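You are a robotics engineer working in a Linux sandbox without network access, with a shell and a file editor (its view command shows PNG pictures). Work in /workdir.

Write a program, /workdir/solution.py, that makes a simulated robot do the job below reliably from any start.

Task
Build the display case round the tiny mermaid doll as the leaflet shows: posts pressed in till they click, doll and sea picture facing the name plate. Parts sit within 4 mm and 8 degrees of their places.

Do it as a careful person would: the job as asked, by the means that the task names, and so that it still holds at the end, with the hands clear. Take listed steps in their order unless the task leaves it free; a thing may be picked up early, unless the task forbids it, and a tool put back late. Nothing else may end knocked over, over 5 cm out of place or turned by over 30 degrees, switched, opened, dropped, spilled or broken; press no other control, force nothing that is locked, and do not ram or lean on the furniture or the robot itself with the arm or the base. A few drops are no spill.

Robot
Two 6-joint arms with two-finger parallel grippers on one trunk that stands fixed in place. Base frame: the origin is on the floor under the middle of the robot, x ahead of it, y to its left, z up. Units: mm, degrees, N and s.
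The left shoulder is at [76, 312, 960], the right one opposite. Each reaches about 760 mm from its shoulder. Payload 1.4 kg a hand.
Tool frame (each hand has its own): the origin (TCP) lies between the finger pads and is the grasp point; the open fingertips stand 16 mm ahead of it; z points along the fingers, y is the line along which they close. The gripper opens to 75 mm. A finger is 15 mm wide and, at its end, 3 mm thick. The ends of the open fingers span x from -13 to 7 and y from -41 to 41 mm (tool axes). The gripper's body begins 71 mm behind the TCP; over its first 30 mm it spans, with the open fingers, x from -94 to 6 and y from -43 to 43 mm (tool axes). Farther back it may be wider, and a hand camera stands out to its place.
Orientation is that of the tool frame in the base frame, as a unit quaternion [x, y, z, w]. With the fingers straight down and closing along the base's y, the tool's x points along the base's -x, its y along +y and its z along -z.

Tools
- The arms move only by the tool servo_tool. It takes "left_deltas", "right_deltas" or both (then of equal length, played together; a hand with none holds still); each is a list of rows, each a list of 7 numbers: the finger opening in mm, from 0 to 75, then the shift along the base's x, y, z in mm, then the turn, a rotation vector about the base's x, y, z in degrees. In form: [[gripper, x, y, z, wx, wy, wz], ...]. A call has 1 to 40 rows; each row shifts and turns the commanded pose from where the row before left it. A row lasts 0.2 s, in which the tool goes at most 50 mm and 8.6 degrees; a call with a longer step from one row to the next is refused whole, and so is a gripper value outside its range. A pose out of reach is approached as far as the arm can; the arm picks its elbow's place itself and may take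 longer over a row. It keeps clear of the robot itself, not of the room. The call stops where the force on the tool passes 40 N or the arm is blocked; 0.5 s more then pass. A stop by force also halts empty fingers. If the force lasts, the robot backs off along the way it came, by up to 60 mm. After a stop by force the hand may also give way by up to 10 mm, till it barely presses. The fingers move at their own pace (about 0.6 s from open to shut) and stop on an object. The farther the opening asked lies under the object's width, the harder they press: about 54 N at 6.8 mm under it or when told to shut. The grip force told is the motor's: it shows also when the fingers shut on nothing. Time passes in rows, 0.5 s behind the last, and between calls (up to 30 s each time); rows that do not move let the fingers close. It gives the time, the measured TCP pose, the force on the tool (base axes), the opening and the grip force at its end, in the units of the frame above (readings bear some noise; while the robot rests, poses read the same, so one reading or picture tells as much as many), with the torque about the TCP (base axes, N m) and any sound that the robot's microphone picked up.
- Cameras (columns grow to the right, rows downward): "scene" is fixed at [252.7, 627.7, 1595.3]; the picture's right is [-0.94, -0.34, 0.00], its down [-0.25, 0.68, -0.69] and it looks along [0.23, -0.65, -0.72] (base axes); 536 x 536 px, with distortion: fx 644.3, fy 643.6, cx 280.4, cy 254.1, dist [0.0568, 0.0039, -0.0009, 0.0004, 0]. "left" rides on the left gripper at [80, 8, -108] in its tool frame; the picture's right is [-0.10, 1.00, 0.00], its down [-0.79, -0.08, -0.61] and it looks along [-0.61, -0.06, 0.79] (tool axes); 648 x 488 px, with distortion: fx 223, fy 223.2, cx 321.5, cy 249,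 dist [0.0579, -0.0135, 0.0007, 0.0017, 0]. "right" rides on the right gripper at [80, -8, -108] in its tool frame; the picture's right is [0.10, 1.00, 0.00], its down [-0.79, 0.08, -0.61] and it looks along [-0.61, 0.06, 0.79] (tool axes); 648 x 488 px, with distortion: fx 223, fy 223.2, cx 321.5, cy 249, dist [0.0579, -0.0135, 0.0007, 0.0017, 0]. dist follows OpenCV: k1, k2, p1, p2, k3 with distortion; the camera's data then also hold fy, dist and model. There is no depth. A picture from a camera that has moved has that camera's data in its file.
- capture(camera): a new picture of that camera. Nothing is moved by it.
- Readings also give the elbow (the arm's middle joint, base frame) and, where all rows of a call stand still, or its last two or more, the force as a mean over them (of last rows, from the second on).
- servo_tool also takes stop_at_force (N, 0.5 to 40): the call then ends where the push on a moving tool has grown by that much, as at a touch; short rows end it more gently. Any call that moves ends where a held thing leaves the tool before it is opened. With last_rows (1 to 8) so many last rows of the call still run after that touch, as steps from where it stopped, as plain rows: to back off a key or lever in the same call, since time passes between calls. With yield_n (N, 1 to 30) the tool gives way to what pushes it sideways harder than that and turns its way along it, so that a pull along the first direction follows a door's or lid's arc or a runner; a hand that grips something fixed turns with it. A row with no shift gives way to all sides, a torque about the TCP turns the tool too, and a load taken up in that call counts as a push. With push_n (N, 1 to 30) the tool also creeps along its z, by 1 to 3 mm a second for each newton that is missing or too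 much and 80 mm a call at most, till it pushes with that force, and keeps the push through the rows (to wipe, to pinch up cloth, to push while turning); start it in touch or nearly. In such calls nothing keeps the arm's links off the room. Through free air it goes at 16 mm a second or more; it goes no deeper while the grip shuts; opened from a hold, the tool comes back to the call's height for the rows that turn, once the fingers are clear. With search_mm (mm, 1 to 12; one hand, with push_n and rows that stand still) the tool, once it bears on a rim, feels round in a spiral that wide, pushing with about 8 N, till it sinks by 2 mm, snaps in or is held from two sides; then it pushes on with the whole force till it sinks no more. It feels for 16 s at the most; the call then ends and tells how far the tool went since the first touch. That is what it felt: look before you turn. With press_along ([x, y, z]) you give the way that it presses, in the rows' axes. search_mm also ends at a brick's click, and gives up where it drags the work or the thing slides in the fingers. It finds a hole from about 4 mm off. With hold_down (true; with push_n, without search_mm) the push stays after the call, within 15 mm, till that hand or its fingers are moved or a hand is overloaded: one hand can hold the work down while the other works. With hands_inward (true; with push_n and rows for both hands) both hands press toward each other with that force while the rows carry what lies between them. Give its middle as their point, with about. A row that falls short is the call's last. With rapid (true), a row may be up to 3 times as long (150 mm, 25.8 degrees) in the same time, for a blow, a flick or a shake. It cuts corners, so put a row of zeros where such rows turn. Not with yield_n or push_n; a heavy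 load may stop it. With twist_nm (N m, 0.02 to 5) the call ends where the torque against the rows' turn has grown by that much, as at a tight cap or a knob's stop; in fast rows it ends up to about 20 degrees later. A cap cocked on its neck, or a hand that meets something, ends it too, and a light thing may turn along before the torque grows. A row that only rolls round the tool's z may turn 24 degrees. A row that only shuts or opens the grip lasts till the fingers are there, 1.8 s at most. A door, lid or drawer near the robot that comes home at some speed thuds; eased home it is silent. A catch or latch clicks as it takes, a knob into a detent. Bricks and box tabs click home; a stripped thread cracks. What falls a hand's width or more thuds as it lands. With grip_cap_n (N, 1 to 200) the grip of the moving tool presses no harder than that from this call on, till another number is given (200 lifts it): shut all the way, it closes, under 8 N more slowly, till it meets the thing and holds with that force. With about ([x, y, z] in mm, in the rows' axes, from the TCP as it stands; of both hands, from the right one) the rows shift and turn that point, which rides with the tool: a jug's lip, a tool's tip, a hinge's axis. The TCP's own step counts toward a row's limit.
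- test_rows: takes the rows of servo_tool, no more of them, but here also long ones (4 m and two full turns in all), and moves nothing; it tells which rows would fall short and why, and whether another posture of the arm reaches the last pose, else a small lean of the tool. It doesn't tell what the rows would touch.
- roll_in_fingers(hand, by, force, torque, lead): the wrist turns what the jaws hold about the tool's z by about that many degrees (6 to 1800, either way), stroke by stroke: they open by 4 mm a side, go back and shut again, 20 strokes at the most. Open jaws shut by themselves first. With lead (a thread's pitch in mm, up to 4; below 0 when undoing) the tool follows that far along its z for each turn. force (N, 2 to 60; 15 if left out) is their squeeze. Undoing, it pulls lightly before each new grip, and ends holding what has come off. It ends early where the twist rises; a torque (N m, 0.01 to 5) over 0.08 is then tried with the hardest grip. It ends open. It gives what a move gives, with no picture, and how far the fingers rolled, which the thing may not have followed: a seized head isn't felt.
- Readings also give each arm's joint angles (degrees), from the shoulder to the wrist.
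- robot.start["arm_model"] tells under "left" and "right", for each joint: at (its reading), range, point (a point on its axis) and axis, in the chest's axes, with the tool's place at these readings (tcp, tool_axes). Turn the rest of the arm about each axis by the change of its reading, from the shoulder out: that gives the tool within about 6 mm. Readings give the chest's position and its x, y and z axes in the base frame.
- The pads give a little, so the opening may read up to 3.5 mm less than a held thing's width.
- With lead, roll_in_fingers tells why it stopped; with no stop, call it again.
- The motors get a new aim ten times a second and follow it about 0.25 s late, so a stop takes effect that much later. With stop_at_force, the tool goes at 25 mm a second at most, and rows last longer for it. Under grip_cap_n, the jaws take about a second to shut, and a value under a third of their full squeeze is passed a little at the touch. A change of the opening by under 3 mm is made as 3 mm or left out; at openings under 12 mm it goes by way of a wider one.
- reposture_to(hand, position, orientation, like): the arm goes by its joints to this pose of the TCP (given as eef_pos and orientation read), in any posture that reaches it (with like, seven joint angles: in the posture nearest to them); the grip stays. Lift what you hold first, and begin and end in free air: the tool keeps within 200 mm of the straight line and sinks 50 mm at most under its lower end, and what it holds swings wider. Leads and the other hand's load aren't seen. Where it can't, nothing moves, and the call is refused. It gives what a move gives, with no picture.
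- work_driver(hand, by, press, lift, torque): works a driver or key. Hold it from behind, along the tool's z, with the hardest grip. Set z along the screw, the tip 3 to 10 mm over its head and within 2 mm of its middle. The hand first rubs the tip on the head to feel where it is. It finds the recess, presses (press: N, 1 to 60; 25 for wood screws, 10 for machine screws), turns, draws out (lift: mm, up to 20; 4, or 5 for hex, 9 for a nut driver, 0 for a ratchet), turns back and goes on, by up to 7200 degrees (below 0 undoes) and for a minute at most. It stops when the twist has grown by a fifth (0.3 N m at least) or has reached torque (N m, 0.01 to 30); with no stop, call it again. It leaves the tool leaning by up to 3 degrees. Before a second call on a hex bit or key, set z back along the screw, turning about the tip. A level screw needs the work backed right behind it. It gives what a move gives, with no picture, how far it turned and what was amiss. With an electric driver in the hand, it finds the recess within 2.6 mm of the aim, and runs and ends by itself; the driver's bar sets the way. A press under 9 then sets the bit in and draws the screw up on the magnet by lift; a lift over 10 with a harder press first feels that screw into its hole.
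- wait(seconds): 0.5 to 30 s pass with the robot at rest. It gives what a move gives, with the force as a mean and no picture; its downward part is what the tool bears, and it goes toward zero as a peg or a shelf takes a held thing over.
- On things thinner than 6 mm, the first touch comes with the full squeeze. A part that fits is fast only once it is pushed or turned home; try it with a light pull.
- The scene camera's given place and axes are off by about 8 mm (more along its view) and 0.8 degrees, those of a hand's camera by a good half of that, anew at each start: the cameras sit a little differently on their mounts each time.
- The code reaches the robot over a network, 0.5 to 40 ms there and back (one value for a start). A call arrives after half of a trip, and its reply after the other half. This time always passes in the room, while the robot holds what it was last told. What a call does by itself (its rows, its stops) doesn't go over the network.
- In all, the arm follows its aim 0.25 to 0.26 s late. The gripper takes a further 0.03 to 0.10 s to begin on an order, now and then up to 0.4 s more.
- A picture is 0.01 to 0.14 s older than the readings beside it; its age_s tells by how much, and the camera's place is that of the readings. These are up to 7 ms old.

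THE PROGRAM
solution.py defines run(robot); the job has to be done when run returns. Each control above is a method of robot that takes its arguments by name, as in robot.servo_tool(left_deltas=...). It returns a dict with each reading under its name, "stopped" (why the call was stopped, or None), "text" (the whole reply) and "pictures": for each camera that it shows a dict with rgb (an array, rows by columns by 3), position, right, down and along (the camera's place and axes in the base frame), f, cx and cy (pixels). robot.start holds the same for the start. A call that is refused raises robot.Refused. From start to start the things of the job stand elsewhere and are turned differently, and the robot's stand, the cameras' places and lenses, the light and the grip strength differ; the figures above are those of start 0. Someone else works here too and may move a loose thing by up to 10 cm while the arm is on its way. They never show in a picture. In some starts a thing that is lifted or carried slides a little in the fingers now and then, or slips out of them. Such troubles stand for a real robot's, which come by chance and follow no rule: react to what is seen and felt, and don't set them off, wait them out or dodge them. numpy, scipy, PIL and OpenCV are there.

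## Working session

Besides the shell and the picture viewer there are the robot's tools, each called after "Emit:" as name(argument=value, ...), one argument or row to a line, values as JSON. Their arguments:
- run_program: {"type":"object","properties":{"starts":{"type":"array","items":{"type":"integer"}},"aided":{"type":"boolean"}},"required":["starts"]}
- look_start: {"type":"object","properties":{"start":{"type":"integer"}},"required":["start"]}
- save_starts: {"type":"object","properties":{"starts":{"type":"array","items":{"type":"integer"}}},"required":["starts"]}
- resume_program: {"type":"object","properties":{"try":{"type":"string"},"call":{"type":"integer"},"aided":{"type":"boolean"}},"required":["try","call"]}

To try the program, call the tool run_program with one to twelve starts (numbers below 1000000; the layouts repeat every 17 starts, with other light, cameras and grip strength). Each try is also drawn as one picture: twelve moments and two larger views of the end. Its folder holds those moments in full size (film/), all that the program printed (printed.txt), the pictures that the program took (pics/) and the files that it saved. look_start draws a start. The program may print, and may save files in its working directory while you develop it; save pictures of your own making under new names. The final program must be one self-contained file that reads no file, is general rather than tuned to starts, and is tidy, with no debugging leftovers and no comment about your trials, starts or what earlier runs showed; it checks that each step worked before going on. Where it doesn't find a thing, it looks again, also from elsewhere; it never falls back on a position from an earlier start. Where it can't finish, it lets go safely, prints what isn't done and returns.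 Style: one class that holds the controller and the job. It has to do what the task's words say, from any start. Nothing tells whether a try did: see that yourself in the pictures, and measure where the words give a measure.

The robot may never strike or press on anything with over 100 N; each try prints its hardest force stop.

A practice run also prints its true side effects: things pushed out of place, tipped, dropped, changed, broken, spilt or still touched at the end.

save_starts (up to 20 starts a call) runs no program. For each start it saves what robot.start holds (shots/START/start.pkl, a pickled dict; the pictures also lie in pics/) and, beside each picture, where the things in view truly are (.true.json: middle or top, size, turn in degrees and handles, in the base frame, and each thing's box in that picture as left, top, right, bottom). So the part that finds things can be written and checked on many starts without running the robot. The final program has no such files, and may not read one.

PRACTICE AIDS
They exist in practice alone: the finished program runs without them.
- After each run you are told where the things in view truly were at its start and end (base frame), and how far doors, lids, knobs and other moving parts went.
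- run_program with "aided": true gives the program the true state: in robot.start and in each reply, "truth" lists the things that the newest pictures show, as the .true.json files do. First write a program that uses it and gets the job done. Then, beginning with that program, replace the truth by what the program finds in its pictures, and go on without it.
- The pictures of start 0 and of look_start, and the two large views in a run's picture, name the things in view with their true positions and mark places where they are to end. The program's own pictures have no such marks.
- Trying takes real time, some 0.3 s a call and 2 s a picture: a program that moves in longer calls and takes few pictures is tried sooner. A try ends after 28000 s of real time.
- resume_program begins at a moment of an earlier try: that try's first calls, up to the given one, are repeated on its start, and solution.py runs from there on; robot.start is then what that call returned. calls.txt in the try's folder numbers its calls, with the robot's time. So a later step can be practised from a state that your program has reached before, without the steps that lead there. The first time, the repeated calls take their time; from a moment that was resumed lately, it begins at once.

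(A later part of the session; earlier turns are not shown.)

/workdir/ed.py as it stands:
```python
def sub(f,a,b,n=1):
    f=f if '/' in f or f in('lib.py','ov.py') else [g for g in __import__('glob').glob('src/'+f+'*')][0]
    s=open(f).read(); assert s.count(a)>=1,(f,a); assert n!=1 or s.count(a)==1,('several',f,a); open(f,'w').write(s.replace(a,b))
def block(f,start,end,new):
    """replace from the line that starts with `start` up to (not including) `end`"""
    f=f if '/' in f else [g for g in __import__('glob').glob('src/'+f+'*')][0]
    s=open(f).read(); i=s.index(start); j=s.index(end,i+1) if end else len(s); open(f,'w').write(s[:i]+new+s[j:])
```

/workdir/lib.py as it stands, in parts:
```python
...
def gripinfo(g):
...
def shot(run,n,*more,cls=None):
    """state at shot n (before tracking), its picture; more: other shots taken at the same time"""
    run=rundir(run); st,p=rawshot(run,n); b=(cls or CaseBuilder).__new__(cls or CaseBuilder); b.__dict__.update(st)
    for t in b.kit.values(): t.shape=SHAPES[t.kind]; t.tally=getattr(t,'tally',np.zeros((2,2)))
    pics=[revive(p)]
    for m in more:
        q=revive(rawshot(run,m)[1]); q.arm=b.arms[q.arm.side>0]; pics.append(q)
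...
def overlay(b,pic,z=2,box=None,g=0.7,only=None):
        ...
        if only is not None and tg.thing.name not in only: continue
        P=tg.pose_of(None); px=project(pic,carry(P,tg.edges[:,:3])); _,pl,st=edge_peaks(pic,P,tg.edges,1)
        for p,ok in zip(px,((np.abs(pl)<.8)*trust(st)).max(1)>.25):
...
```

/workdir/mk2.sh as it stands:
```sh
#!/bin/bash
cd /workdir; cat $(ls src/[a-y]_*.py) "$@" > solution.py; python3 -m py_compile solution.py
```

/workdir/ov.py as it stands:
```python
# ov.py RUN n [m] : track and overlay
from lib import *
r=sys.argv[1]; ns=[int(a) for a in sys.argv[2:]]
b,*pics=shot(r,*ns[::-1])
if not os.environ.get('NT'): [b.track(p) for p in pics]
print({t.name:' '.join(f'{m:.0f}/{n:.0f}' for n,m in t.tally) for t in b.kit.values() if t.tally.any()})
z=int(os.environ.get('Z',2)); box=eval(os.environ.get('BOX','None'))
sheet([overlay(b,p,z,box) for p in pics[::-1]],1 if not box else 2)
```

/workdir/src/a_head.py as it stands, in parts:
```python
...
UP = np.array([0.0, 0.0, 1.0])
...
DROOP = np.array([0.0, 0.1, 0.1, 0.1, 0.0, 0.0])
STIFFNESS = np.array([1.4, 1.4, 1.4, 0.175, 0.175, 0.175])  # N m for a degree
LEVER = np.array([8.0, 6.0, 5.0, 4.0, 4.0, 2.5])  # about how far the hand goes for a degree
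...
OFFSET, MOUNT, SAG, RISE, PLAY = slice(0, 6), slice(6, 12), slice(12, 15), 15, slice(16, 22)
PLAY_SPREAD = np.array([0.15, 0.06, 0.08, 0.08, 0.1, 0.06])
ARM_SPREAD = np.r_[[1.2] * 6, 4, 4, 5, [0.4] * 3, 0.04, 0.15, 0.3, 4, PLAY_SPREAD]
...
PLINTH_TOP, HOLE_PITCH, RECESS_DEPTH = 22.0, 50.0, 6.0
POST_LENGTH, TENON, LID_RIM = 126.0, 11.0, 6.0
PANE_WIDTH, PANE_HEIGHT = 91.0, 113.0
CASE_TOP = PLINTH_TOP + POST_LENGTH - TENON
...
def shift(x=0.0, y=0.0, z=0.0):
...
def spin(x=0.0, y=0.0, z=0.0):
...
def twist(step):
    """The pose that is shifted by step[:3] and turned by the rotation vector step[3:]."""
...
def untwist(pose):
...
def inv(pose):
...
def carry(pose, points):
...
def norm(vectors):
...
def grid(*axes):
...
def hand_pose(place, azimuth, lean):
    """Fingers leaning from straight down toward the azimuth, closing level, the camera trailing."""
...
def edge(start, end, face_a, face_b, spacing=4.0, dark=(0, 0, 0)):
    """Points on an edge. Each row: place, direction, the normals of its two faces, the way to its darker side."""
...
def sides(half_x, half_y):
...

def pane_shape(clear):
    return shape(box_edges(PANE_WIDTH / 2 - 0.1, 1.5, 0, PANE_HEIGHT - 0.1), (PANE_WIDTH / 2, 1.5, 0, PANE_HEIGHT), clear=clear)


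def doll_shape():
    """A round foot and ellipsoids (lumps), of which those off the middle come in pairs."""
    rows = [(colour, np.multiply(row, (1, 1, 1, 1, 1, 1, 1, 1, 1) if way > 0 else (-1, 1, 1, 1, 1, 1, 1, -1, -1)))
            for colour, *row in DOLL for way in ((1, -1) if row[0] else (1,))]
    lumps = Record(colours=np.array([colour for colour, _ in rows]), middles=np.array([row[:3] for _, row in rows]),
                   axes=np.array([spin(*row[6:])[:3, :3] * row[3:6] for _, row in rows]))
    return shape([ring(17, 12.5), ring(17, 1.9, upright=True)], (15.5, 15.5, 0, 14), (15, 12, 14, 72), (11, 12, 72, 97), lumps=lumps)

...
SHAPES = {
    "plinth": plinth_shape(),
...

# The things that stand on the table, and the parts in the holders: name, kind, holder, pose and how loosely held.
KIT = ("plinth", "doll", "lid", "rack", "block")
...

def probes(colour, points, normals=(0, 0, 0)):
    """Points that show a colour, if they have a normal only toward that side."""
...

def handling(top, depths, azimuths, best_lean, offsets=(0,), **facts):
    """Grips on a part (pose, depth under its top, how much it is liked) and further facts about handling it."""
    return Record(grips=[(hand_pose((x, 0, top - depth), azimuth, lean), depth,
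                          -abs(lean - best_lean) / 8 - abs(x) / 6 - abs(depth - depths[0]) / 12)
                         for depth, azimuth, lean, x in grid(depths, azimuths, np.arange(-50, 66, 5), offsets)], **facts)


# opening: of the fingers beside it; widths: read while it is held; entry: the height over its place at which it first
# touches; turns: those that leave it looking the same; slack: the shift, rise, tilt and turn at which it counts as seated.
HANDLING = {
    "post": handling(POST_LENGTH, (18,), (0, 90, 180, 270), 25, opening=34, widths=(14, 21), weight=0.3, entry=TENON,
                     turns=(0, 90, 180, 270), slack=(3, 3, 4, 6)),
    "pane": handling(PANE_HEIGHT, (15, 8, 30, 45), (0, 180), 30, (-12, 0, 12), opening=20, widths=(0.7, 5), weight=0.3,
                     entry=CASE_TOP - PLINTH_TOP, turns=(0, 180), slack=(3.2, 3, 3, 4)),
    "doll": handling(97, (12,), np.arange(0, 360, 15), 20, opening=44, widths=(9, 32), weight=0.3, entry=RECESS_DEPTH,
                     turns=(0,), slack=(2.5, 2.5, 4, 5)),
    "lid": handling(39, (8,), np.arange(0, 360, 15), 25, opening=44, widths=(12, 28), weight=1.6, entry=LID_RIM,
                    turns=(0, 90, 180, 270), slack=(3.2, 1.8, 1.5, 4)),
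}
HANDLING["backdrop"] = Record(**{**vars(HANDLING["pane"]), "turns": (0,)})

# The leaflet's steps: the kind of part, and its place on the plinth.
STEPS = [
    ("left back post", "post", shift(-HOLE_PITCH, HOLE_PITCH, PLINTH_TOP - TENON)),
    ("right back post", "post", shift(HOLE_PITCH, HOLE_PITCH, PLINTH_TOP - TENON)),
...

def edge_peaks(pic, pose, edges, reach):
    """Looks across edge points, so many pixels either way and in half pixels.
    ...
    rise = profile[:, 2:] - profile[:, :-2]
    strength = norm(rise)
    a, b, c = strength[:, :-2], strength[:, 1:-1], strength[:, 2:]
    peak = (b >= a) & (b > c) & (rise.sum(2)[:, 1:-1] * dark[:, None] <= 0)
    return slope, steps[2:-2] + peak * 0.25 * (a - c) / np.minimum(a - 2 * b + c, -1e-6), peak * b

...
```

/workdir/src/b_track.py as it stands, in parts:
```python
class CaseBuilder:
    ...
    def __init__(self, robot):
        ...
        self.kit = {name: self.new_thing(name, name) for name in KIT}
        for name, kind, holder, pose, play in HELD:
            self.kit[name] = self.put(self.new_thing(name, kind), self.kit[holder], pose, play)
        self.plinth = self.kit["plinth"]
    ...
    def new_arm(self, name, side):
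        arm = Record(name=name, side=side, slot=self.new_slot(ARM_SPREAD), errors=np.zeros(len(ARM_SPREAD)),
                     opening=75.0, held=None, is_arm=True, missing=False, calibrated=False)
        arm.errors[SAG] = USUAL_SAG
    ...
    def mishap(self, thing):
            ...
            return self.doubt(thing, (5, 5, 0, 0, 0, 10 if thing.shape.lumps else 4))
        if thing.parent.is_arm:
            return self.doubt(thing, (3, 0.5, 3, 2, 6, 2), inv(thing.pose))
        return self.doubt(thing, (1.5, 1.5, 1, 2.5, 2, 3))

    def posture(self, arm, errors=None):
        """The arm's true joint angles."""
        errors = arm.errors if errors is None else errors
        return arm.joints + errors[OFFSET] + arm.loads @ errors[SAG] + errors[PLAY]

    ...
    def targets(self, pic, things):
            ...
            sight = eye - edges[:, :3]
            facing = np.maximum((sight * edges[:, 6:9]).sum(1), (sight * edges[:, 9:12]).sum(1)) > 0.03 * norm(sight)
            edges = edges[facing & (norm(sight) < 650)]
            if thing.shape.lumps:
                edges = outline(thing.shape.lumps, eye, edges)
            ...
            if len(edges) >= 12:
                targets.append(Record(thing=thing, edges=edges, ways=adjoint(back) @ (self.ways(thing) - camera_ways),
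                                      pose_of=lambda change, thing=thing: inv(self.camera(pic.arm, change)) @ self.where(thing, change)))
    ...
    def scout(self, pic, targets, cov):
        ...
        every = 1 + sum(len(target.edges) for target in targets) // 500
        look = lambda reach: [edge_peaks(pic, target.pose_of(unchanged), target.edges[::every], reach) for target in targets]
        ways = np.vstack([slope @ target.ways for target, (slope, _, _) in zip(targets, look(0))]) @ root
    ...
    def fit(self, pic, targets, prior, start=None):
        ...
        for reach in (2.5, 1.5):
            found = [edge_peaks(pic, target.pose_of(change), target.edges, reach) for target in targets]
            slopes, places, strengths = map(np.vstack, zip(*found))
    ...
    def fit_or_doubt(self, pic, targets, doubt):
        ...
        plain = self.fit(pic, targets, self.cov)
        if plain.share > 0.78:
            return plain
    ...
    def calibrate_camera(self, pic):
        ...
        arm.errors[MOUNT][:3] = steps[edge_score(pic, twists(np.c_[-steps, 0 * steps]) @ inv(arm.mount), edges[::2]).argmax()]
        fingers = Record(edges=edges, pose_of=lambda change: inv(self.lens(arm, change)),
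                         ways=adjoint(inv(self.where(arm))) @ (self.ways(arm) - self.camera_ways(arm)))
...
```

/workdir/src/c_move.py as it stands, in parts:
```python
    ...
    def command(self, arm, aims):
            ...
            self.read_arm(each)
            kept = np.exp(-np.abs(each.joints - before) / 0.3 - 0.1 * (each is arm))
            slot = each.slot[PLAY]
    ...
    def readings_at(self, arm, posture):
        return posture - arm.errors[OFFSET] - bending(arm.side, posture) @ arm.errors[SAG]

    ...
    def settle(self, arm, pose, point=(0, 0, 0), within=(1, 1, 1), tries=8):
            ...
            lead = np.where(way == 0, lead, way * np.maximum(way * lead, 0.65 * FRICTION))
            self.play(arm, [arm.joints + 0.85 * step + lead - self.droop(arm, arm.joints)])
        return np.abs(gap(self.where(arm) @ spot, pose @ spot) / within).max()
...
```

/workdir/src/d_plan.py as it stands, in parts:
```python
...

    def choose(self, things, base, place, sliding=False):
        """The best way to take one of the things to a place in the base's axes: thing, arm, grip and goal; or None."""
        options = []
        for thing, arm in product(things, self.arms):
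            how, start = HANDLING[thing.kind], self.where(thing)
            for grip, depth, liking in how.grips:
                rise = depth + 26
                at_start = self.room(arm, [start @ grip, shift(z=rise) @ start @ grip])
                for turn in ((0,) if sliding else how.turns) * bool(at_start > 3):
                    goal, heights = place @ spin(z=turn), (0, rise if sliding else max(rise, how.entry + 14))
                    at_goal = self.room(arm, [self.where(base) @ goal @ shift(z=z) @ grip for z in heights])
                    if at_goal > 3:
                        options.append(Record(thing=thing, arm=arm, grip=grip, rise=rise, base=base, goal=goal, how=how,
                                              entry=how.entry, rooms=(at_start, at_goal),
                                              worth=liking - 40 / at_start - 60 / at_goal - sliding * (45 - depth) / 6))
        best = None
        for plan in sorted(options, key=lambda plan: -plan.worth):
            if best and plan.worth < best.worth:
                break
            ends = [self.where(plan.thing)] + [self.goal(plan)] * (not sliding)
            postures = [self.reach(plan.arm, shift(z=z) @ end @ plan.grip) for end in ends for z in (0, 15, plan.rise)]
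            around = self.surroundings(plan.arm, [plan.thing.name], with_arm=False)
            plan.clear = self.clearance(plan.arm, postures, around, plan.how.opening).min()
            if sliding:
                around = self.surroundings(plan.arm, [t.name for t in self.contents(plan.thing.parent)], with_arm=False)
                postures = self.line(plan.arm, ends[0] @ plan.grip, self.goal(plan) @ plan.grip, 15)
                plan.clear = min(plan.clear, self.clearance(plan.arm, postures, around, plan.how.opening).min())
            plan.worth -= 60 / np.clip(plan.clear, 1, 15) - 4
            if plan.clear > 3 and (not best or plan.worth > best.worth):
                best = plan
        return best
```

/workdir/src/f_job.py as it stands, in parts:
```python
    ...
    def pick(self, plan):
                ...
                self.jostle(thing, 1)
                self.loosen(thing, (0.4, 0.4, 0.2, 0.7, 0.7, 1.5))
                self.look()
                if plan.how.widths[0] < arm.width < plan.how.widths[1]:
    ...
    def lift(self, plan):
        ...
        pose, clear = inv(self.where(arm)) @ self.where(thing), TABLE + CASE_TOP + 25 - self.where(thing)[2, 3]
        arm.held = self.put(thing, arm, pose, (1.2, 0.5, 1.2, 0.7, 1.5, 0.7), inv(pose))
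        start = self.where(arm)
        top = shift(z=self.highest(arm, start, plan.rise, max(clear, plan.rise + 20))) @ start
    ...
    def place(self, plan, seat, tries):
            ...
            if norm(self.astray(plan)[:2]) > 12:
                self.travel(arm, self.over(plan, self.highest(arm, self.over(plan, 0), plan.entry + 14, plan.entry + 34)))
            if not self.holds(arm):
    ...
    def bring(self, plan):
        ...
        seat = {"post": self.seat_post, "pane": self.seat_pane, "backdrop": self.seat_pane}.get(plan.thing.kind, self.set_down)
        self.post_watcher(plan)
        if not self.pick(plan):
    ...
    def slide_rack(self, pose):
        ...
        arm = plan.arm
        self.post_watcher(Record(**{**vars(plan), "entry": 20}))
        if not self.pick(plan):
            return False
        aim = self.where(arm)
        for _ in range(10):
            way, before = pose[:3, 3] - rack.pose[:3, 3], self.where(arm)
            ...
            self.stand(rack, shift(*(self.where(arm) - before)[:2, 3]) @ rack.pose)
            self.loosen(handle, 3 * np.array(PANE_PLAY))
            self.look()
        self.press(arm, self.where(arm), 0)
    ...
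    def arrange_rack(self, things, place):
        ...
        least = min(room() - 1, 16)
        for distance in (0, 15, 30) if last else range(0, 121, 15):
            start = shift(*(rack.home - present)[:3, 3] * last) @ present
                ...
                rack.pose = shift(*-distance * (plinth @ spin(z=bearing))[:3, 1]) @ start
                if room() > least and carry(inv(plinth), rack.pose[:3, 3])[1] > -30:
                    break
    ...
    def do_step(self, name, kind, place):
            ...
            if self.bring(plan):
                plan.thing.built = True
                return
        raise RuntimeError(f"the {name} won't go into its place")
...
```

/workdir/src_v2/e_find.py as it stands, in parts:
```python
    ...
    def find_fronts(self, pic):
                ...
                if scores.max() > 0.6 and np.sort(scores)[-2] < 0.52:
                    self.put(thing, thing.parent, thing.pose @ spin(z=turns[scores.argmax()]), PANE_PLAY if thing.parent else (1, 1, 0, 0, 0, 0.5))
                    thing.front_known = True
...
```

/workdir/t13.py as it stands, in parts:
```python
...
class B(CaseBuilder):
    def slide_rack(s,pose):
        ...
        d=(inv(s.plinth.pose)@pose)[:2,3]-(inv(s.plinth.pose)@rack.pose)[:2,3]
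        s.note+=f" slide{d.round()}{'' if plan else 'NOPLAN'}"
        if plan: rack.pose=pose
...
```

```bash
cd /workdir && python3 - <<'E'
from ed import *
# backlash
sub('a_head','''STIFFNESS = ''','''BACKLASH = np.array([0.15, 0.04, 0.0, 0.0, 0.0, 0.04])
STIFFNESS = ''')
sub('a_head','PLAY_SPREAD = np.array([0.15, 0.06, 0.08, 0.08, 0.1, 0.06])','PLAY_SPREAD = np.array([0.1, 0.06, 0.08, 0.08, 0.11, 0.06])')
sub('b_track','opening=75.0, held=None,','trail=np.zeros(6), opening=75.0, held=None,')
sub('b_track','return arm.joints + errors[OFFSET]','return arm.joints + arm.trail + errors[OFFSET]')
sub('c_move','''            kept = np.exp(''','''            each.trail = np.clip(each.trail + before - each.joints, -BACKLASH, BACKLASH)
            kept = np.exp(''')
sub('c_move','return posture - arm.errors[OFFSET] - ','return posture - arm.trail - arm.errors[OFFSET] - ')
sub('c_move','''            self.play(arm, [arm.joints + 0.85 * step + lead''','''            step += way * BACKLASH + np.abs(way) * arm.trail
            self.play(arm, [arm.joints + 0.85 * step + lead''')
sub('lib.py','''    for t in b.kit.values(): t.shape=SHAPES[t.kind]; t.tally''','''    for a in b.arms: a.trail=getattr(a,'trail',np.zeros(6))
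    for t in b.kit.values(): t.shape=SHAPES[t.kind]; t.tally''')
sub('lib.py','''    for t in b.kit.values(): t.shape=SHAPES[t.kind]
    return b''','''    for t in b.kit.values(): t.shape=SHAPES[t.kind]
    for a in b.arms: a.trail=getattr(a,'trail',np.zeros(6))
    return b''')
# pane silhouette
block('a_head','def pane_shape(clear):','def doll_shape','''def pane_shape(clear):
    """A clear pane shows only as an outline that is tinted on its inner side."""
    edges = box_edges(PANE_WIDTH / 2 - 0.1, 1.5, 0, PANE_HEIGHT - 0.1, bottom=not clear)
    if clear:
        edges = np.vstack(edges + [edge(a, b, out, -UP) for out, _, a, b in sides(PANE_WIDTH / 2 - 0.1, 1.5)])
        edges[:, 12:15] = -edges[:, 6:9] - edges[:, 9:12]
    return shape(edges, (PANE_WIDTH / 2, 1.5, 0, PANE_HEIGHT), clear=clear)


''')
sub('a_head','def edge_peaks(pic, pose, edges, reach):','def edge_peaks(pic, pose, edges, reach, tinted=False):')
sub('a_head','''    strength = norm(rise)
''','''    strength = norm(rise)
    if tinted:
        strength = np.clip(3.5 * (rise[..., 1] - rise[..., 0]) * np.sign(dark)[:, None], 0, 1.3 * strength)
''')
sub('a_head','(rise.sum(2)[:, 1:-1] * dark[:, None] <= 0)','(tinted | (rise.sum(2)[:, 1:-1] * dark[:, None] <= 0))')
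sub('b_track','''            facing = np.maximum((sight * edges[:, 6:9]).sum(1), (sight * edges[:, 9:12]).sum(1)) > 0.03 * norm(sight)
            edges = edges[facing & (norm(sight) < 650)]
''','''            cosines = np.array([(sight * edges[:, k:k + 3]).sum(1) for k in (6, 9)]) / norm(sight)
            facing = cosines.prod(0) < 0 if thing.shape.clear else cosines.max(0) > 0.03
            edges = edges[facing & (norm(sight) < 650)]
''')
sub('b_track','Record(thing=thing, edges=edges, ways=','Record(thing=thing, edges=edges, tinted=thing.shape.clear, ways=')
sub('b_track','fingers = Record(edges=edges, pose_of','fingers = Record(edges=edges, tinted=False, pose_of')
sub('b_track','target.edges[::every], reach) for','target.edges[::every], reach, target.tinted) for')
sub('b_track','target.edges, reach) for','target.edges, reach, target.tinted) for')
sub('lib.py','edge_peaks(pic,P,tg.edges,1)','edge_peaks(pic,P,tg.edges,1,tg.tinted)')
block('b_track','        if thing.parent.is_arm:\n            return self.doubt(thing, (3','    def posture','''        if thing.parent.is_arm:
            return self.doubt(thing, (3, 0.5, 4, 3, 6, 4) if thing.kind in KIT else (4, 0.2, 4, 0.3, 6, 0.5), inv(thing.pose))
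        if thing.parent.kind == "rack":
            return self.doubt(thing, (0, 0, 0, 2.5, 0, 0), shift(z=7))
        return self.doubt(thing, (1.5, 1.5, 3, 2.5, 2, 3)) * (thing.parent is self.plinth and not thing.built)

''')
sub('b_track','if plain.share > 0.78:','if plain.share > 0.78 or not doubt.any():')
# handling table
block('a_head','# The things that stand on the table','def probes','''# The things that stand on the table, and the parts in the holders: name, kind, holder and pose.
KIT = ("plinth", "doll", "lid", "rack", "block")
HELD = [(f"post {k}", "post", "block", shift(x, y, 6.5)) for k, (x, y) in enumerate(grid((-22, 22), (-28, 28)))]
HELD += [(f"pane {k}", "pane", "rack", shift(0, y, 4.8)) for k, y in enumerate((-67.5, -22.5, 22.5))]
HELD += [("backdrop", "backdrop", "rack", shift(0, 67.5, 4.8))]


''')
block('a_head','def handling(','# The leaflet\'s steps','''def handling(top, depths, azimuths, best_lean, offsets=(0,), **facts):
    """Grips on a part (pose, depth under its top, how much it is liked) and further facts about handling it."""
    return Record(grips=[(hand_pose((x, 0, top - depth), azimuth, lean), depth,
                          -abs(lean - best_lean) / 8 - abs(abs(x) - offsets[0]) / 8 - abs(depth - depths[0]) / 12)
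                         for depth, azimuth, lean, x in grid(depths, azimuths, np.arange(-50, 66, 5), offsets)], **facts)


# opening: of the fingers beside it; widths: read while it is held; entry: the height over its place at which it first
# touches; turns: those that leave it looking the same; play: the usual shifts and turns from its place as it sits;
# slack: the shift, rise, tilt and turn up to which it counts as seated. The rack is held by its first pane.
HANDLING = {
    "post": handling(POST_LENGTH, (18,), (0, 90, 180, 270), 25, opening=34, widths=(14, 21), weight=0.3, entry=TENON,
                     turns=(0, 90, 180, 270), play=(0.25, 0.25, 0.2, 0.4, 0.4, 1.2), slack=(3, 3, 4, 6)),
    "pane": handling(PANE_HEIGHT, (15, 8, 22, 30, 38, 45), (0, 180), 30, (0, 8, -8, 16, -16), opening=20, widths=(0.7, 5), weight=0.3,
                     entry=CASE_TOP - PLINTH_TOP, turns=(0, 180), play=(0.5, 0.25, 0.1, 0.5, 0.1, 0.2), slack=(3.2, 3, 3, 4)),
    "doll": handling(97, (12,), np.arange(0, 360, 15), 20, opening=44, widths=(9, 32), weight=0.3, entry=RECESS_DEPTH,
                     turns=(0,), play=(0.5, 0.5, 0.3, 0.3, 0.3, 3), slack=(2.5, 2.5, 4, 5)),
    "lid": handling(39, (8,), np.arange(0, 360, 15), 25, opening=44, widths=(12, 28), weight=1.6, entry=LID_RIM,
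                    turns=(0, 90, 180, 270), play=(1.5, 1.5, 0.3, 0.2, 0.2, 1), slack=(3.2, 1.8, 1.5, 4)),
    "rack": handling(PANE_HEIGHT, (68, 56, 44), (0, 180), 30, (32, -32, 0), opening=20, widths=(0.7, 5), entry=20, turns=(0,)),
}
HANDLING["backdrop"] = Record(**{**vars(HANDLING["pane"]), "turns": (0,)})

''')
sub('b_track','''        for name, kind, holder, pose, play in HELD:
            self.kit[name] = self.put(self.new_thing(name, kind), self.kit[holder], pose, play)''','''        for name, kind, holder, pose in HELD:
            self.kit[name] = self.put(self.new_thing(name, kind), self.kit[holder], pose, HANDLING[kind].play)''')
sub('e_find','PANE_PLAY if thing.parent else','HANDLING[thing.kind].play if thing.parent else')
block('d_plan','    def choose(',None,'''    def choose(self, things, base, place, sliding=False):
        """The best way to take one of the things to a place in the base's axes: thing, arm, grip and goal; or None."""
        options = []
        for thing, arm in product(things, self.arms):
            how, start = HANDLING["rack" if sliding else thing.kind], self.where(thing)
            for grip, depth, liking in how.grips:
                rise = depth + 24
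                at_start = self.room(arm, [start @ grip, shift(z=rise) @ start @ grip])
                for turn in how.turns * bool(at_start > 1.5):
                    goal = place @ spin(z=turn)
                    at_goal = self.room(arm, [self.where(base) @ goal @ shift(z=z) @ grip for z in (0, max(rise, how.entry + 10))])
                    if at_goal > 1.5:
                        options.append(Record(thing=thing, arm=arm, grip=grip, rise=rise, base=base, goal=goal, how=how, entry=how.entry,
                                              rooms=(at_start, at_goal), worth=liking - 40 / at_start - 60 / at_goal))
        best = None
        for plan in sorted(options, key=lambda plan: -plan.worth):
            if best and plan.worth < best.worth:
                break
            ends = [self.where(plan.thing)] + [self.goal(plan)] * (not sliding)
            postures = [self.reach(plan.arm, shift(z=z) @ end @ plan.grip) for end in ends for z in (0, 15, plan.rise / 2, plan.rise)]
            around = self.surroundings(plan.arm, [plan.thing.name] * (not sliding), with_arm=False)
            plan.clear = self.clearance(plan.arm, postures, around, plan.how.opening).min()
            if sliding:
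                around = self.surroundings(plan.arm, ["rack"] + [t.name for t in self.contents(plan.thing.parent)], with_arm=False)
                postures = self.line(plan.arm, ends[0] @ plan.grip, self.goal(plan) @ plan.grip, 15)
                plan.clear = min(plan.clear + 4, self.clearance(plan.arm, postures, around, plan.how.opening).min())
            plan.worth -= 60 / np.clip(plan.clear, 1, 15) - 4
            if plan.clear > 2 and (not best or plan.worth > best.worth):
                best = plan
        return best
''')
sub('f_job','plan.entry + 14, plan.entry + 34','plan.entry + 10, plan.entry + 30')
sub('f_job','''        arm.held = self.put(thing, arm, pose, (1.2, 0.5, 1.2, 0.7, 1.5, 0.7), inv(pose))
''','''        if thing.kind not in KIT:  # flat sides lie flat on the pads
            pose = inv(plan.grip @ twist(untwist(inv(pose @ plan.grip)) * (1, 0, 1, 0, 1, 0)))
        square = 0.4 if thing.kind in ("pane", "backdrop") else 0.8
        arm.held = self.put(thing, arm, pose, (1.2, 0.35, 1.2, square, 1.2, square), inv(pose))
''')
sub('f_job','''            self.loosen(handle, 3 * np.array(PANE_PLAY))
''','')
sub('f_job','''        self.loosen(handle, 3 * np.array(PANE_PLAY))
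''','''        self.cov = self.cov + self.mishap(handle)
''')
sub('f_job','''self.post_watcher(Record(**{**vars(plan), "entry": 20}))''','self.post_watcher(plan)')
sub('f_job','''                self.loosen(thing, (0.4, 0.4, 0.2, 0.7, 0.7, 1.5))
''','''                self.cov = self.cov + self.mishap(thing) / 8
''')
sub('f_job','''        aim = self.where(arm)
        for _ in range(10):''','''        aim = shift(z=-2) @ self.where(arm)
        for _ in range(14):''')
sub('f_job','rack.pose[:3, 3])[1] > -30:','rack.pose[:3, 3])[1] > -55:')
sub('f_job','range(0, 121, 15)','range(0, 151, 15)')
sub('f_job','''                plan.thing.built = True
''','''                self.put(plan.thing, self.plinth, plan.goal, plan.how.play).built = True
''')
sub('t13.py',"s.note+=f\" slide{d.round()}{'' if plan else 'NOPLAN'}\"","s.note+=f\" slide{d.round()}{plan.arm.name[0]+gripinfo(plan.grip)+' c%.0f w%.0f'%(plan.clear,plan.worth) if plan else 'NOPLAN'}\"")
E
(python3 t13.py 0 1 2 3 4 5 6 7 8 > o1.txt 2>&1 &) ; python3 t13.py 9 10 11 12 13 14 15 16 > o2.txt 2>&1; sleep 25; cat o1.txt o2.txt; cat rp.py
```

```text
0  po:l-5 po:r-3 slide[ -0. -45.] ba:l-9 do:r-4 po:r-4 po:r-4 pa:l-3 pa:l-4 slide[ 0. 45.] pa:l-4 li:r-5 13s
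1  po:l-4 po:l-4 slide[ -0. -75.] ba:l-14 do:l-3 po:r-5 po:r-3 pa:l-3 pa:l-4 slide[ 0. 75.] pa:l-5 li:r-6 14s
2  po:l-2 po:l-3 ba:l-3 do:l-3 po:l-4 po:l-3 pa:l-3 pa:l-3 pa:l-3 li:l-3 8s
3  po:r-4 po:r-3 slide[  0. -75.] ba:r-8 do:r-5 po:r-3 po:r-2 pa:l-4 pa:r-5 slide[ 0. 75.] pa:l-4 li:r-4 13s
4  po:r-8 po:l-4 slide[   0. -135.] ba:l-12 do:l-3 po:r-5 po:r-3 pa:l-4 pa:l-4 slide[  0. 135.] pa:l-6 li:r-5 16s
5  po:r-5 po:r-3 ba:l-12 do:l-6 po:r-3 po:r-3 pa:l-3 pa:l-5 pa:l-4 li:r-5 13s
6  po:l-3 po:l-3 ba:l-17 do:l-3 po:l-4 po:l-3 pa:l-3 pa:l-4 pa:l-5 li:l-5 12s
7  po:l-3 po:l-3 slide[  0. -30.] ba:l-8 do:l-3 po:l-3 po:r-3 pa:l-3 pa:l-3 slide[ 0. 30.] pa:l-4 li:l-5 10s
8  po:l-4 po:l-4 slide[  0. -90.] ba:l-11 do:l-4 po:r-5 po:r-3 pa:l-3 pa:l-3 slide[ 0. 90.] pa:l-4 li:r-5 14s
9  po:l-2 po:l-3 ba:l-3 do:l-5 po:l-3 po:l-3 pa:l-2 pa:l-3 pa:l-3 li:l-3 8s
10  po:r-5 po:r-3 slide[  0. -45.] ba:l-10 do:r-4 po:r-3 po:r-3 pa:l-3 pa:l-4 slide[ 0. 45.] pa:l-4 li:r-5 13s
11  po:l-3 po:l-3 slide[  0. -60.] ba:l-8 do:l-3 po:l-3 po:r-3 pa:l-3 pa:l-3 slide[ 0. 60.] pa:l-4 li:l-5 11s
12  po:r-5 po:r-3 slide[   0. -105.] ba:l-11 do:r-4 po:r-3 po:r-3 pa:l-4 pa:l-5 slide[ -0. 105.] pa:l-5 li:r-5 16s
13  po:r-4 po:r-2 slide[ -0. -30.] ba:l-11 do:r-3 po:r-3 po:r-2 pa:l-4 pa:l-6 slide[ 0. 30.] pa:l-4 li:r-4 17s
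14  po:l-4 po:l-4 ba:l-16 do:l-3 po:r-5 po:r-3 pa:l-3 pa:l-4 pa:l-5 li:r-5 11s
15  po:l-4 po:r-4 slide[  0. -45.] ba:l-13 do:l-4 po:r-5 po:r-3 pa:l-3 pa:l-4 slide[ 0. 45.] pa:l-5 li:r-5 13s
16  po:l-2 po:l-3 ba:l-3 do:l-3 po:l-3 po:l-3 pa:l-2 pa:l-3 pa:l-3 li:l-3 8s
# rp.py RUN first last : replay tracking over shots with the present tracker; parent changes / finds are copied from the saved states
from lib import *
Dev=devclass()
def replay(run,first,last):
    run=rundir(run); b,pic=shot(run,first,cls=Dev); prev=None
    for n in range(first,last+1):
        if not os.path.exists(f'{run}/shot{n+1:03d}.pkl'): break
        o,pic=shot(run,n); nx,_=shot(run,n+1)
        for a,oa in zip(b.arms,o.arms):
            kept=np.exp(-np.abs(oa.joints-a.joints)/.3); sl=a.slot[PLAY]; a.errors[PLAY]*=kept; b.cov[sl]*=kept[:,None]; b.cov[:,sl]*=kept; b.cov[sl,sl]+=(1-kept**2)*PLAY_SPREAD**2
            a.joints,a.loads,a.width=oa.joints,oa.loads,oa.width
        pic.arm=b.arms[pic.arm.side>0]; b.seen=b.seen or {}
        for t in pic.truth or []: b.seen[t['name']]=t
        nm=lambda p: p and p.name
        for k,t in b.kit.items():
            u=o.kit[k]
            if nm(u.parent)!=nm(t.parent):
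                if u.parent.is_arm:
                    a=b.arms[u.parent.side>0]; a.held=b.put(t,a,u.pose,(1.2,.5,1.2,.7,1.5,.7),inv(u.pose))
                else:
                    t.parent.held=None; b.put(t,b.kit[u.parent.name],u.pose,(1,1,1.5,1,1,1.5))
        for a in b.arms:
            if a.held: b.loosen(a.held,(.3,.1,.3,.1,.3,.1),inv(a.held.pose))
        t0=time.process_time()
        b.snap=lambda arm:pic
        if not pic.arm.calibrated: b.glance(pic.arm)
        else: b.track(pic)
        for k in KIT:
            if b.kit[k].missing and not nx.kit[k].missing:
                b.try_out(b.kit[k],b.plinth.pose@inv(nx.plinth.pose)@nx.kit[k].pose,[pic])
        if os.environ.get('T'): print('   cpu',round(time.process_time()-t0,2))
    return b
if __name__=='__main__': replay(sys.argv[1],int(sys.argv[2]),int(sys.argv[3]))Traceback (most recent call last):
  File "<stdin>", line 148, in <module>
  File "/workdir/ed.py", line 2, in sub
    f=f if '/' in f or f in('lib.py','ov.py') else [g for g in __import__('glob').glob('src/'+f+'*')][0]
                                                   ~~~~~~~~~~~~~~~~~~~~~~~~~~~~~~~~~~~~~~~~~~~~~~~~~~^^^
IndexError: list index out of range
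```

```bash
cd /workdir && sed -i "s/f=f if '\/' in f or f in('lib.py','ov.py') else/f=f if '\/' in f or f.endswith('.py') else/" ed.py && python3 - <<'E'
from ed import *
sub('t13.py',"s.note+=f\" slide{d.round()}{'' if plan else 'NOPLAN'}\"","s.note+=f\" slide{d.round()}{plan.arm.name[0]+gripinfo(plan.grip)+' c%.0f w%.0f'%(plan.clear,plan.worth) if plan else 'NOPLAN'}\"")
sub('rp.py',"a.joints,a.loads,a.width=oa.joints,oa.loads,oa.width","a.joints,a.loads,a.width,a.trail=oa.joints,oa.loads,oa.width,oa.trail")
sub('rp.py',"            u=o.kit[k]\n","            u=o.kit[k]; t.built=u.built\n")
E
python3 t13.py 1 4 12 3; python3 rp.py 020_start21 325 346 | sed 's/post[0-9]:[0-9]* //g' | cut -c1-190
```

```text
1  po:l-4 po:l-4 slide[ -0. -75.]laz180 ln25 x-32 z57 c12 w-5 ba:l-14 do:l-3 po:r-5 po:r-3 pa:l-3 pa:l-4 slide[ 0. 75.]laz180 ln15 x-32 z57 c12 w-6 pa:l-5 li:r-6 14s
4  po:r-8 po:l-4 slide[   0. -135.]laz180 ln15 x-32 z57 c12 w-7 ba:l-12 do:l-3 po:r-5 po:r-3 pa:l-4 pa:l-4 slide[  0. 135.]laz-0 ln20 x32 z57 c12 w-7 pa:l-6 li:r-5 15s
12  po:r-5 po:r-3 slide[   0. -105.]raz180 ln45 x32 z45 c12 w-6 ba:l-11 do:r-4 po:r-3 po:r-3 pa:l-4 pa:l-5 slide[ -0. 105.]laz-0 ln25 x32 z57 c12 w-6 pa:l-5 li:r-5 16s
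3  po:r-4 po:r-3 slide[  0. -75.]raz180 ln35 x32 z45 c12 w-5 ba:r-8 do:r-5 po:r-3 po:r-2 pa:l-4 pa:r-5 slide[ 0. 75.]laz-0 ln35 x-32 z45 c12 w-5 pa:l-4 li:r-4 13s
  track l325 rack:90 pane0:66  OFF post 2[-0.  1. -2.]y5t0 pane 0[-4. -7.  5.]y-1t5
  track r326 plinth:85 lid:81 rack:74 block:69 pane0:69 pane1:0 pane2:94 backdrop:68 LOOSE:pane 0[-8  0 -2  0  5  0]  OFF post 2[-0.  1. -2.]y5t0 pane 0[-3. -4.  3.]y-1t5
  track l327 plinth:91 doll:72 lid:95 block:82 pane0:72 pane1:2 pane2:74 backdrop:95 LOOSE:block[-2  0  0  0  0  0]  OFF post 2[-0.  1. -2.]y5t0 pane 0[2. 6. 3.]y-1t2
  track r328 plinth:86 lid:83 rack:79 block:67 pane0:80 pane1:0 pane2:77 backdrop:69 LOOSE:block[ 2  1  0  0  0 -1] LOOSE:pane 0[-5  0  0  0 -1  0]  OFF post 2[-0.  1. -2.]y5t0
  track l329 plinth:85 doll:80 lid:99 block:55 pane0:63 pane1:0 pane2:40 backdrop:87 LOOSE:plinth[ 2 -1  0  0  0  0]  OFF post 2[-0.  1. -2.]y5t0 pane 0[2. 3. 3.]y-1t1
  track r330 plinth:82 lid:79 rack:77 block:63 pane0:62 pane1:0 pane2:90 backdrop:67  OFF post 2[-0.  1. -2.]y6t0
  track l331 plinth:84 doll:84 lid:93 block:77 pane0:60 pane1:3 pane2:65 backdrop:86 LOOSE:plinth[ 1 -1  0  0  0  0] LOOSE:block[-2 -1  0  0  0  1]  OFF post 2[-0.  1. -2.]y6t0
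  track r332 plinth:85 lid:77 rack:76 block:65 pane0:60 pane1:0 pane2:97 backdrop:73 LOOSE:block[ 2  0  0  0  0 -1]  OFF post 2[-0.  1. -2.]y6t0
  track l333 plinth:77 doll:80 lid:98 block:75 pane0:78 pane1:5 pane2:65 backdrop:91 LOOSE:block[-2  0  0  0  0  1] LOOSE:pane 0[4 0 0 0 0 0]  OFF post 2[-0.  1. -2.]y6t0 pane 0[2. 6. 2.]y0t
  track r334 plinth:80 lid:85 rack:77 block:70 pane0:63 pane1:0 pane2:100 backdrop:71 LOOSE:block[2 0 0 0 0 0] LOOSE:pane 0[-5  0 -1  0  0  0]  OFF post 2[-0.  1. -2.]y6t0
  track l335 plinth:83 doll:82 lid:96 block:82 pane0:67 pane1:2 pane2:50 backdrop:89 LOOSE:block[-2  0  0  0  0  0]  OFF post 2[-0. -0. -2.]y6t0
  track r336 plinth:83 lid:82 rack:77 block:70 pane0:61 pane1:0 pane2:93 backdrop:71 LOOSE:block[2 0 0 0 0 0]  OFF post 2[-0. -0. -2.]y5t0
  track l337 plinth:83 doll:82 lid:98 block:83 pane0:71 pane1:1 pane2:65 backdrop:90 LOOSE:block[-2 -1  0  0  0  0]  OFF post 2[-0. -0. -2.]y5t0
  track r338 plinth:84 lid:83 rack:79 block:70 pane0:51 pane1:0 pane2:100 backdrop:71 LOOSE:block[2 0 0 0 0 0]  OFF post 2[-0. -0. -2.]y5t0
  track l339 plinth:71 doll:82 lid:99 block:56 pane0:78 pane1:6 pane2:60 backdrop:89  OFF post 2[-0. -0. -2.]y5t0
  track r340 plinth:85 lid:82 rack:79 block:71 pane0:58 pane1:0 pane2:97 backdrop:69  OFF post 2[-0. -0. -2.]y5t0
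  track l341 plinth:83 doll:82 lid:99 block:80 pane0:84 pane1:1 pane2:70 backdrop:93 LOOSE:block[-2  0  0  0  0  0]  OFF post 2[-0. -0. -2.]y5t0
  track r342 plinth:78 lid:81 rack:77 block:70 pane0:55 pane1:0 pane2:92 backdrop:69 LOOSE:block[2 0 0 0 0 0]  OFF post 2[-0. -0. -2.]y5t0
  track l343 plinth:84 doll:84 lid:94 block:62 pane0:79 pane1:4 pane2:60 backdrop:89  OFF post 2[-0. -0. -2.]y5t0
  track r344 plinth:77 lid:86 rack:79 block:74 pane0:64 pane1:0 pane2:90 backdrop:67  OFF post 2[-0. -0. -2.]y5t0
  track l345 plinth:79 doll:81 lid:98 block:60 pane0:92 pane1:3 pane2:65 backdrop:91  OFF post 2[-0. -0. -2.]y5t0
  track r346 plinth:83 lid:84 rack:80 block:75 pane0:54 pane1:0 pane2:97 backdrop:73  OFF post 2[-0. -0. -2.]y5t0
```

```bash
cd /workdir && cat > t19.py <<'E'
from lib import *
ims=[]
for run,n in eval(sys.argv[1]):
    b,pic=shot(run,n)
    for t in b.kit.values():
        if t.built and t.kind=='pane':
            G=min((s[2]@spin(z=k) for s in STEPS[6:9] for k in (0,180)),key=lambda G:norm(untwist(inv(G)@t.pose))); print(t.name,untwist(inv(G)@t.pose).round(1),end=' ')
            b.put(t,b.plinth,G,HANDLING['pane'].play)
    b.track(pic); print({t.name:t.tally[int(pic.arm.side>0)].round() for t in b.kit.values() if t.kind=='pane'})
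    c=project(pic,carry(inv(b.camera(pic.arm))@b.where(b.plinth),[(0,0,110)]))[0].astype(int); x,y=np.clip(c[0]-105,0,438),np.clip(c[1]-105,0,278)
    ims.append(overlay(b,pic,3,(x,y,x+210,y+210),only=['pane 0','pane 1','pane 2']))
sheet(ims,2)
E
python3 t19.py "[('020_start21',345),('020_start21',346),('020_start19',210),('020_start20',339)]"
```

```text
pane 1 [ 0.7 -0.3  3.1 -0.2 -1.2 -1.4] pane 2 [-0.6  1.3  1.8  0.8  0.3 -0. ] {'pane 0': array([64., 15.]), 'pane 1': array([20., 19.]), 'pane 2': array([20., 12.])}
pane 1 [ 0.7 -0.3  3.1 -0.2 -1.2 -1.4] pane 2 [-0.6  1.3  1.8  0.8  0.3 -0. ] {'pane 0': array([85., 48.]), 'pane 1': array([18.,  1.]), 'pane 2': array([18., 10.])}
pane 1 [ 0.   0.1  0.8  0.3 -0.1  0.1] pane 2 [-0.   1.2  0.7 -0.4  0.3  0.4] {'pane 0': array([89., 65.]), 'pane 1': array([18.,  6.]), 'pane 2': array([18., 13.])}
pane 1 [-0.   0.2  0.7 -0.4 -0.   0.2] pane 2 [-0.   0.5  0.7  0.2 -0.4  0.1] {'pane 0': array([64., 48.]), 'pane 1': array([20., 13.]), 'pane 2': array([20., 20.])}
```

View /workdir/v/a.png

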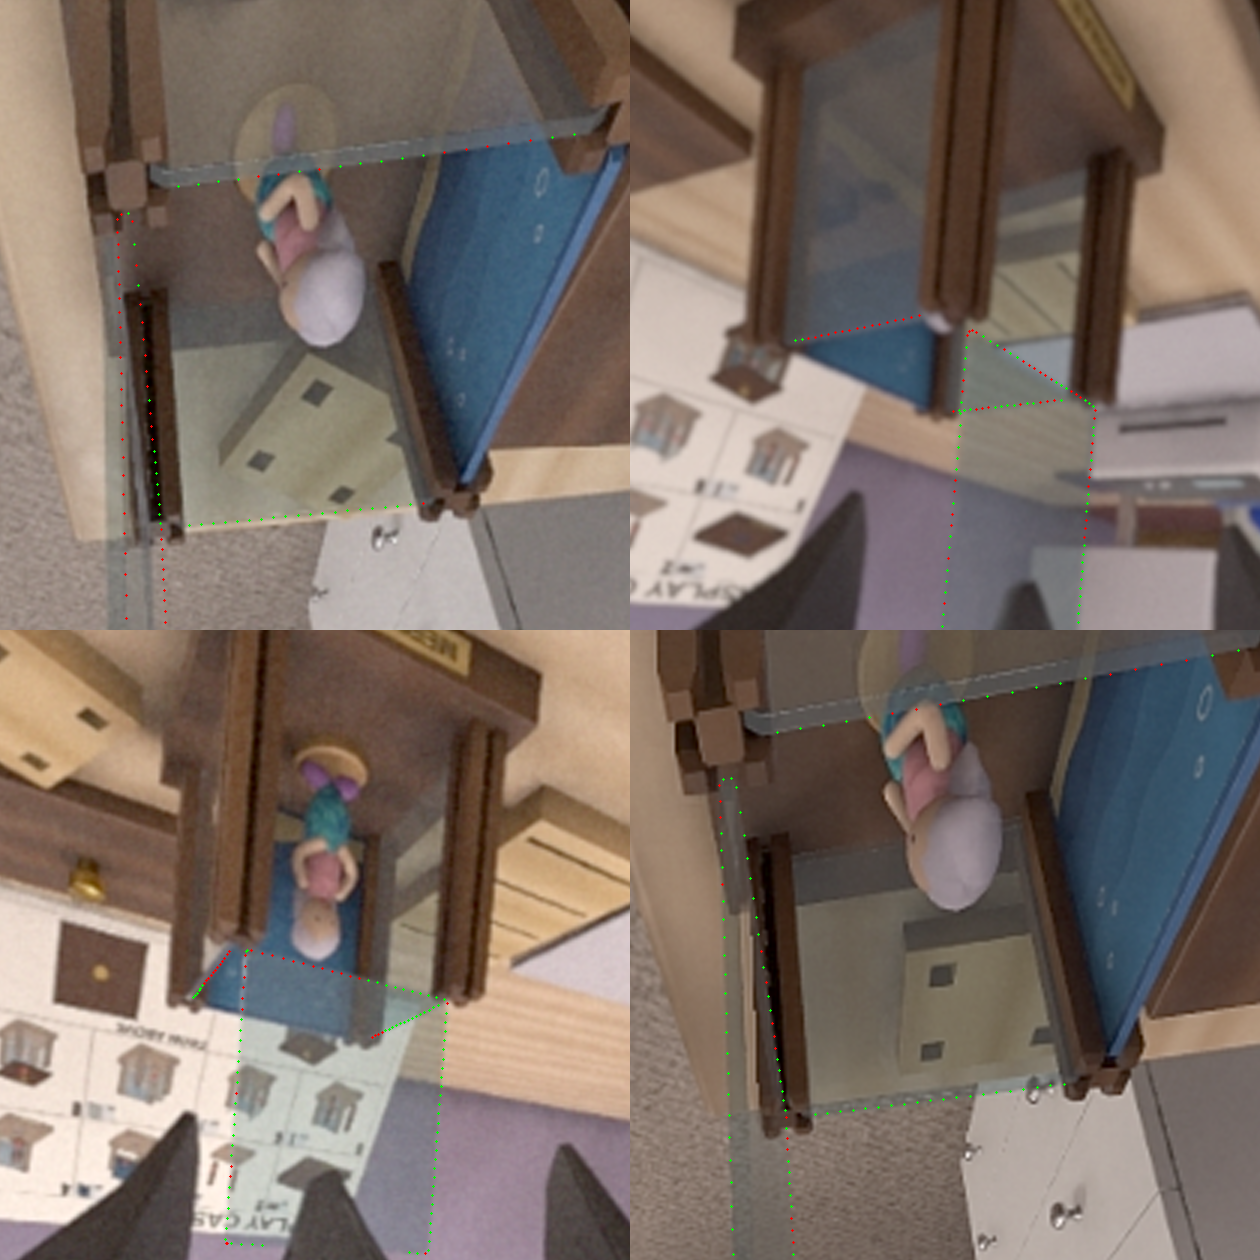

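```bash
cd /workdir && python3 - <<'E'
from ed import *
block('a_head','def pane_shape(clear):','def doll_shape','''def pane_shape(clear):
    """A clear pane shows only as an outline that is tinted on its inner side."""
    edges = box_edges(PANE_WIDTH / 2 - 0.1, 1.5, 0, PANE_HEIGHT - 0.1, bottom=not clear, spacing=2.5 if clear else 4)
    if clear:
        edges = np.vstack(edges + [edge(a, b, out, -UP, 2.5) for out, _, a, b in sides(PANE_WIDTH / 2 - 0.1, 1.5)])
        edges[:, 12:15] = -edges[:, 6:9] - edges[:, 9:12]
    return shape(edges, (PANE_WIDTH / 2, 1.5, 0, PANE_HEIGHT), clear=clear)


''')
sub('a_head','''    if tinted:
        strength = np.clip(3.5 * (rise[..., 1] - rise[..., 0]) * np.sign(dark)[:, None], 0, 1.3 * strength)
''','''    if tinted:  # the pane draws the colour behind it toward a pale teal
        teal = profile[..., 1] - profile[..., 0]
        toward = (teal[:, 2:] - teal[:, :-2]) * np.sign(dark[:, None] * (22 - teal[:, 1:-1]))
        strength = np.clip(3.5 * toward, 0, 1.3 * strength)
''')
E
python3 t19.py "[('020_start21',345),('020_start21',346),('020_start19',210),('020_start20',339)]"; ./mk2.sh src/dev_base.py
```

```text
pane 1 [ 0.7 -0.3  3.1 -0.2 -1.2 -1.4] pane 2 [-0.6  1.3  1.8  0.8  0.3 -0. ] {'pane 0': array([102.,  23.]), 'pane 1': array([32., 32.]), 'pane 2': array([33., 27.])}
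pane 1 [ 0.7 -0.3  3.1 -0.2 -1.2 -1.4] pane 2 [-0.6  1.3  1.8  0.8  0.3 -0. ] {'pane 0': array([135.,  81.]), 'pane 1': array([30.,  1.]), 'pane 2': array([30., 22.])}
pane 1 [ 0.   0.1  0.8  0.3 -0.1  0.1] pane 2 [-0.   1.2  0.7 -0.4  0.3  0.4] {'pane 0': array([141., 102.]), 'pane 1': array([29.,  8.]), 'pane 2': array([29., 23.])}
pane 1 [-0.   0.2  0.7 -0.4 -0.   0.2] pane 2 [-0.   0.5  0.7  0.2 -0.4  0.1] {'pane 0': array([104.,  79.]), 'pane 1': array([32., 23.]), 'pane 2': array([32., 32.])}
```

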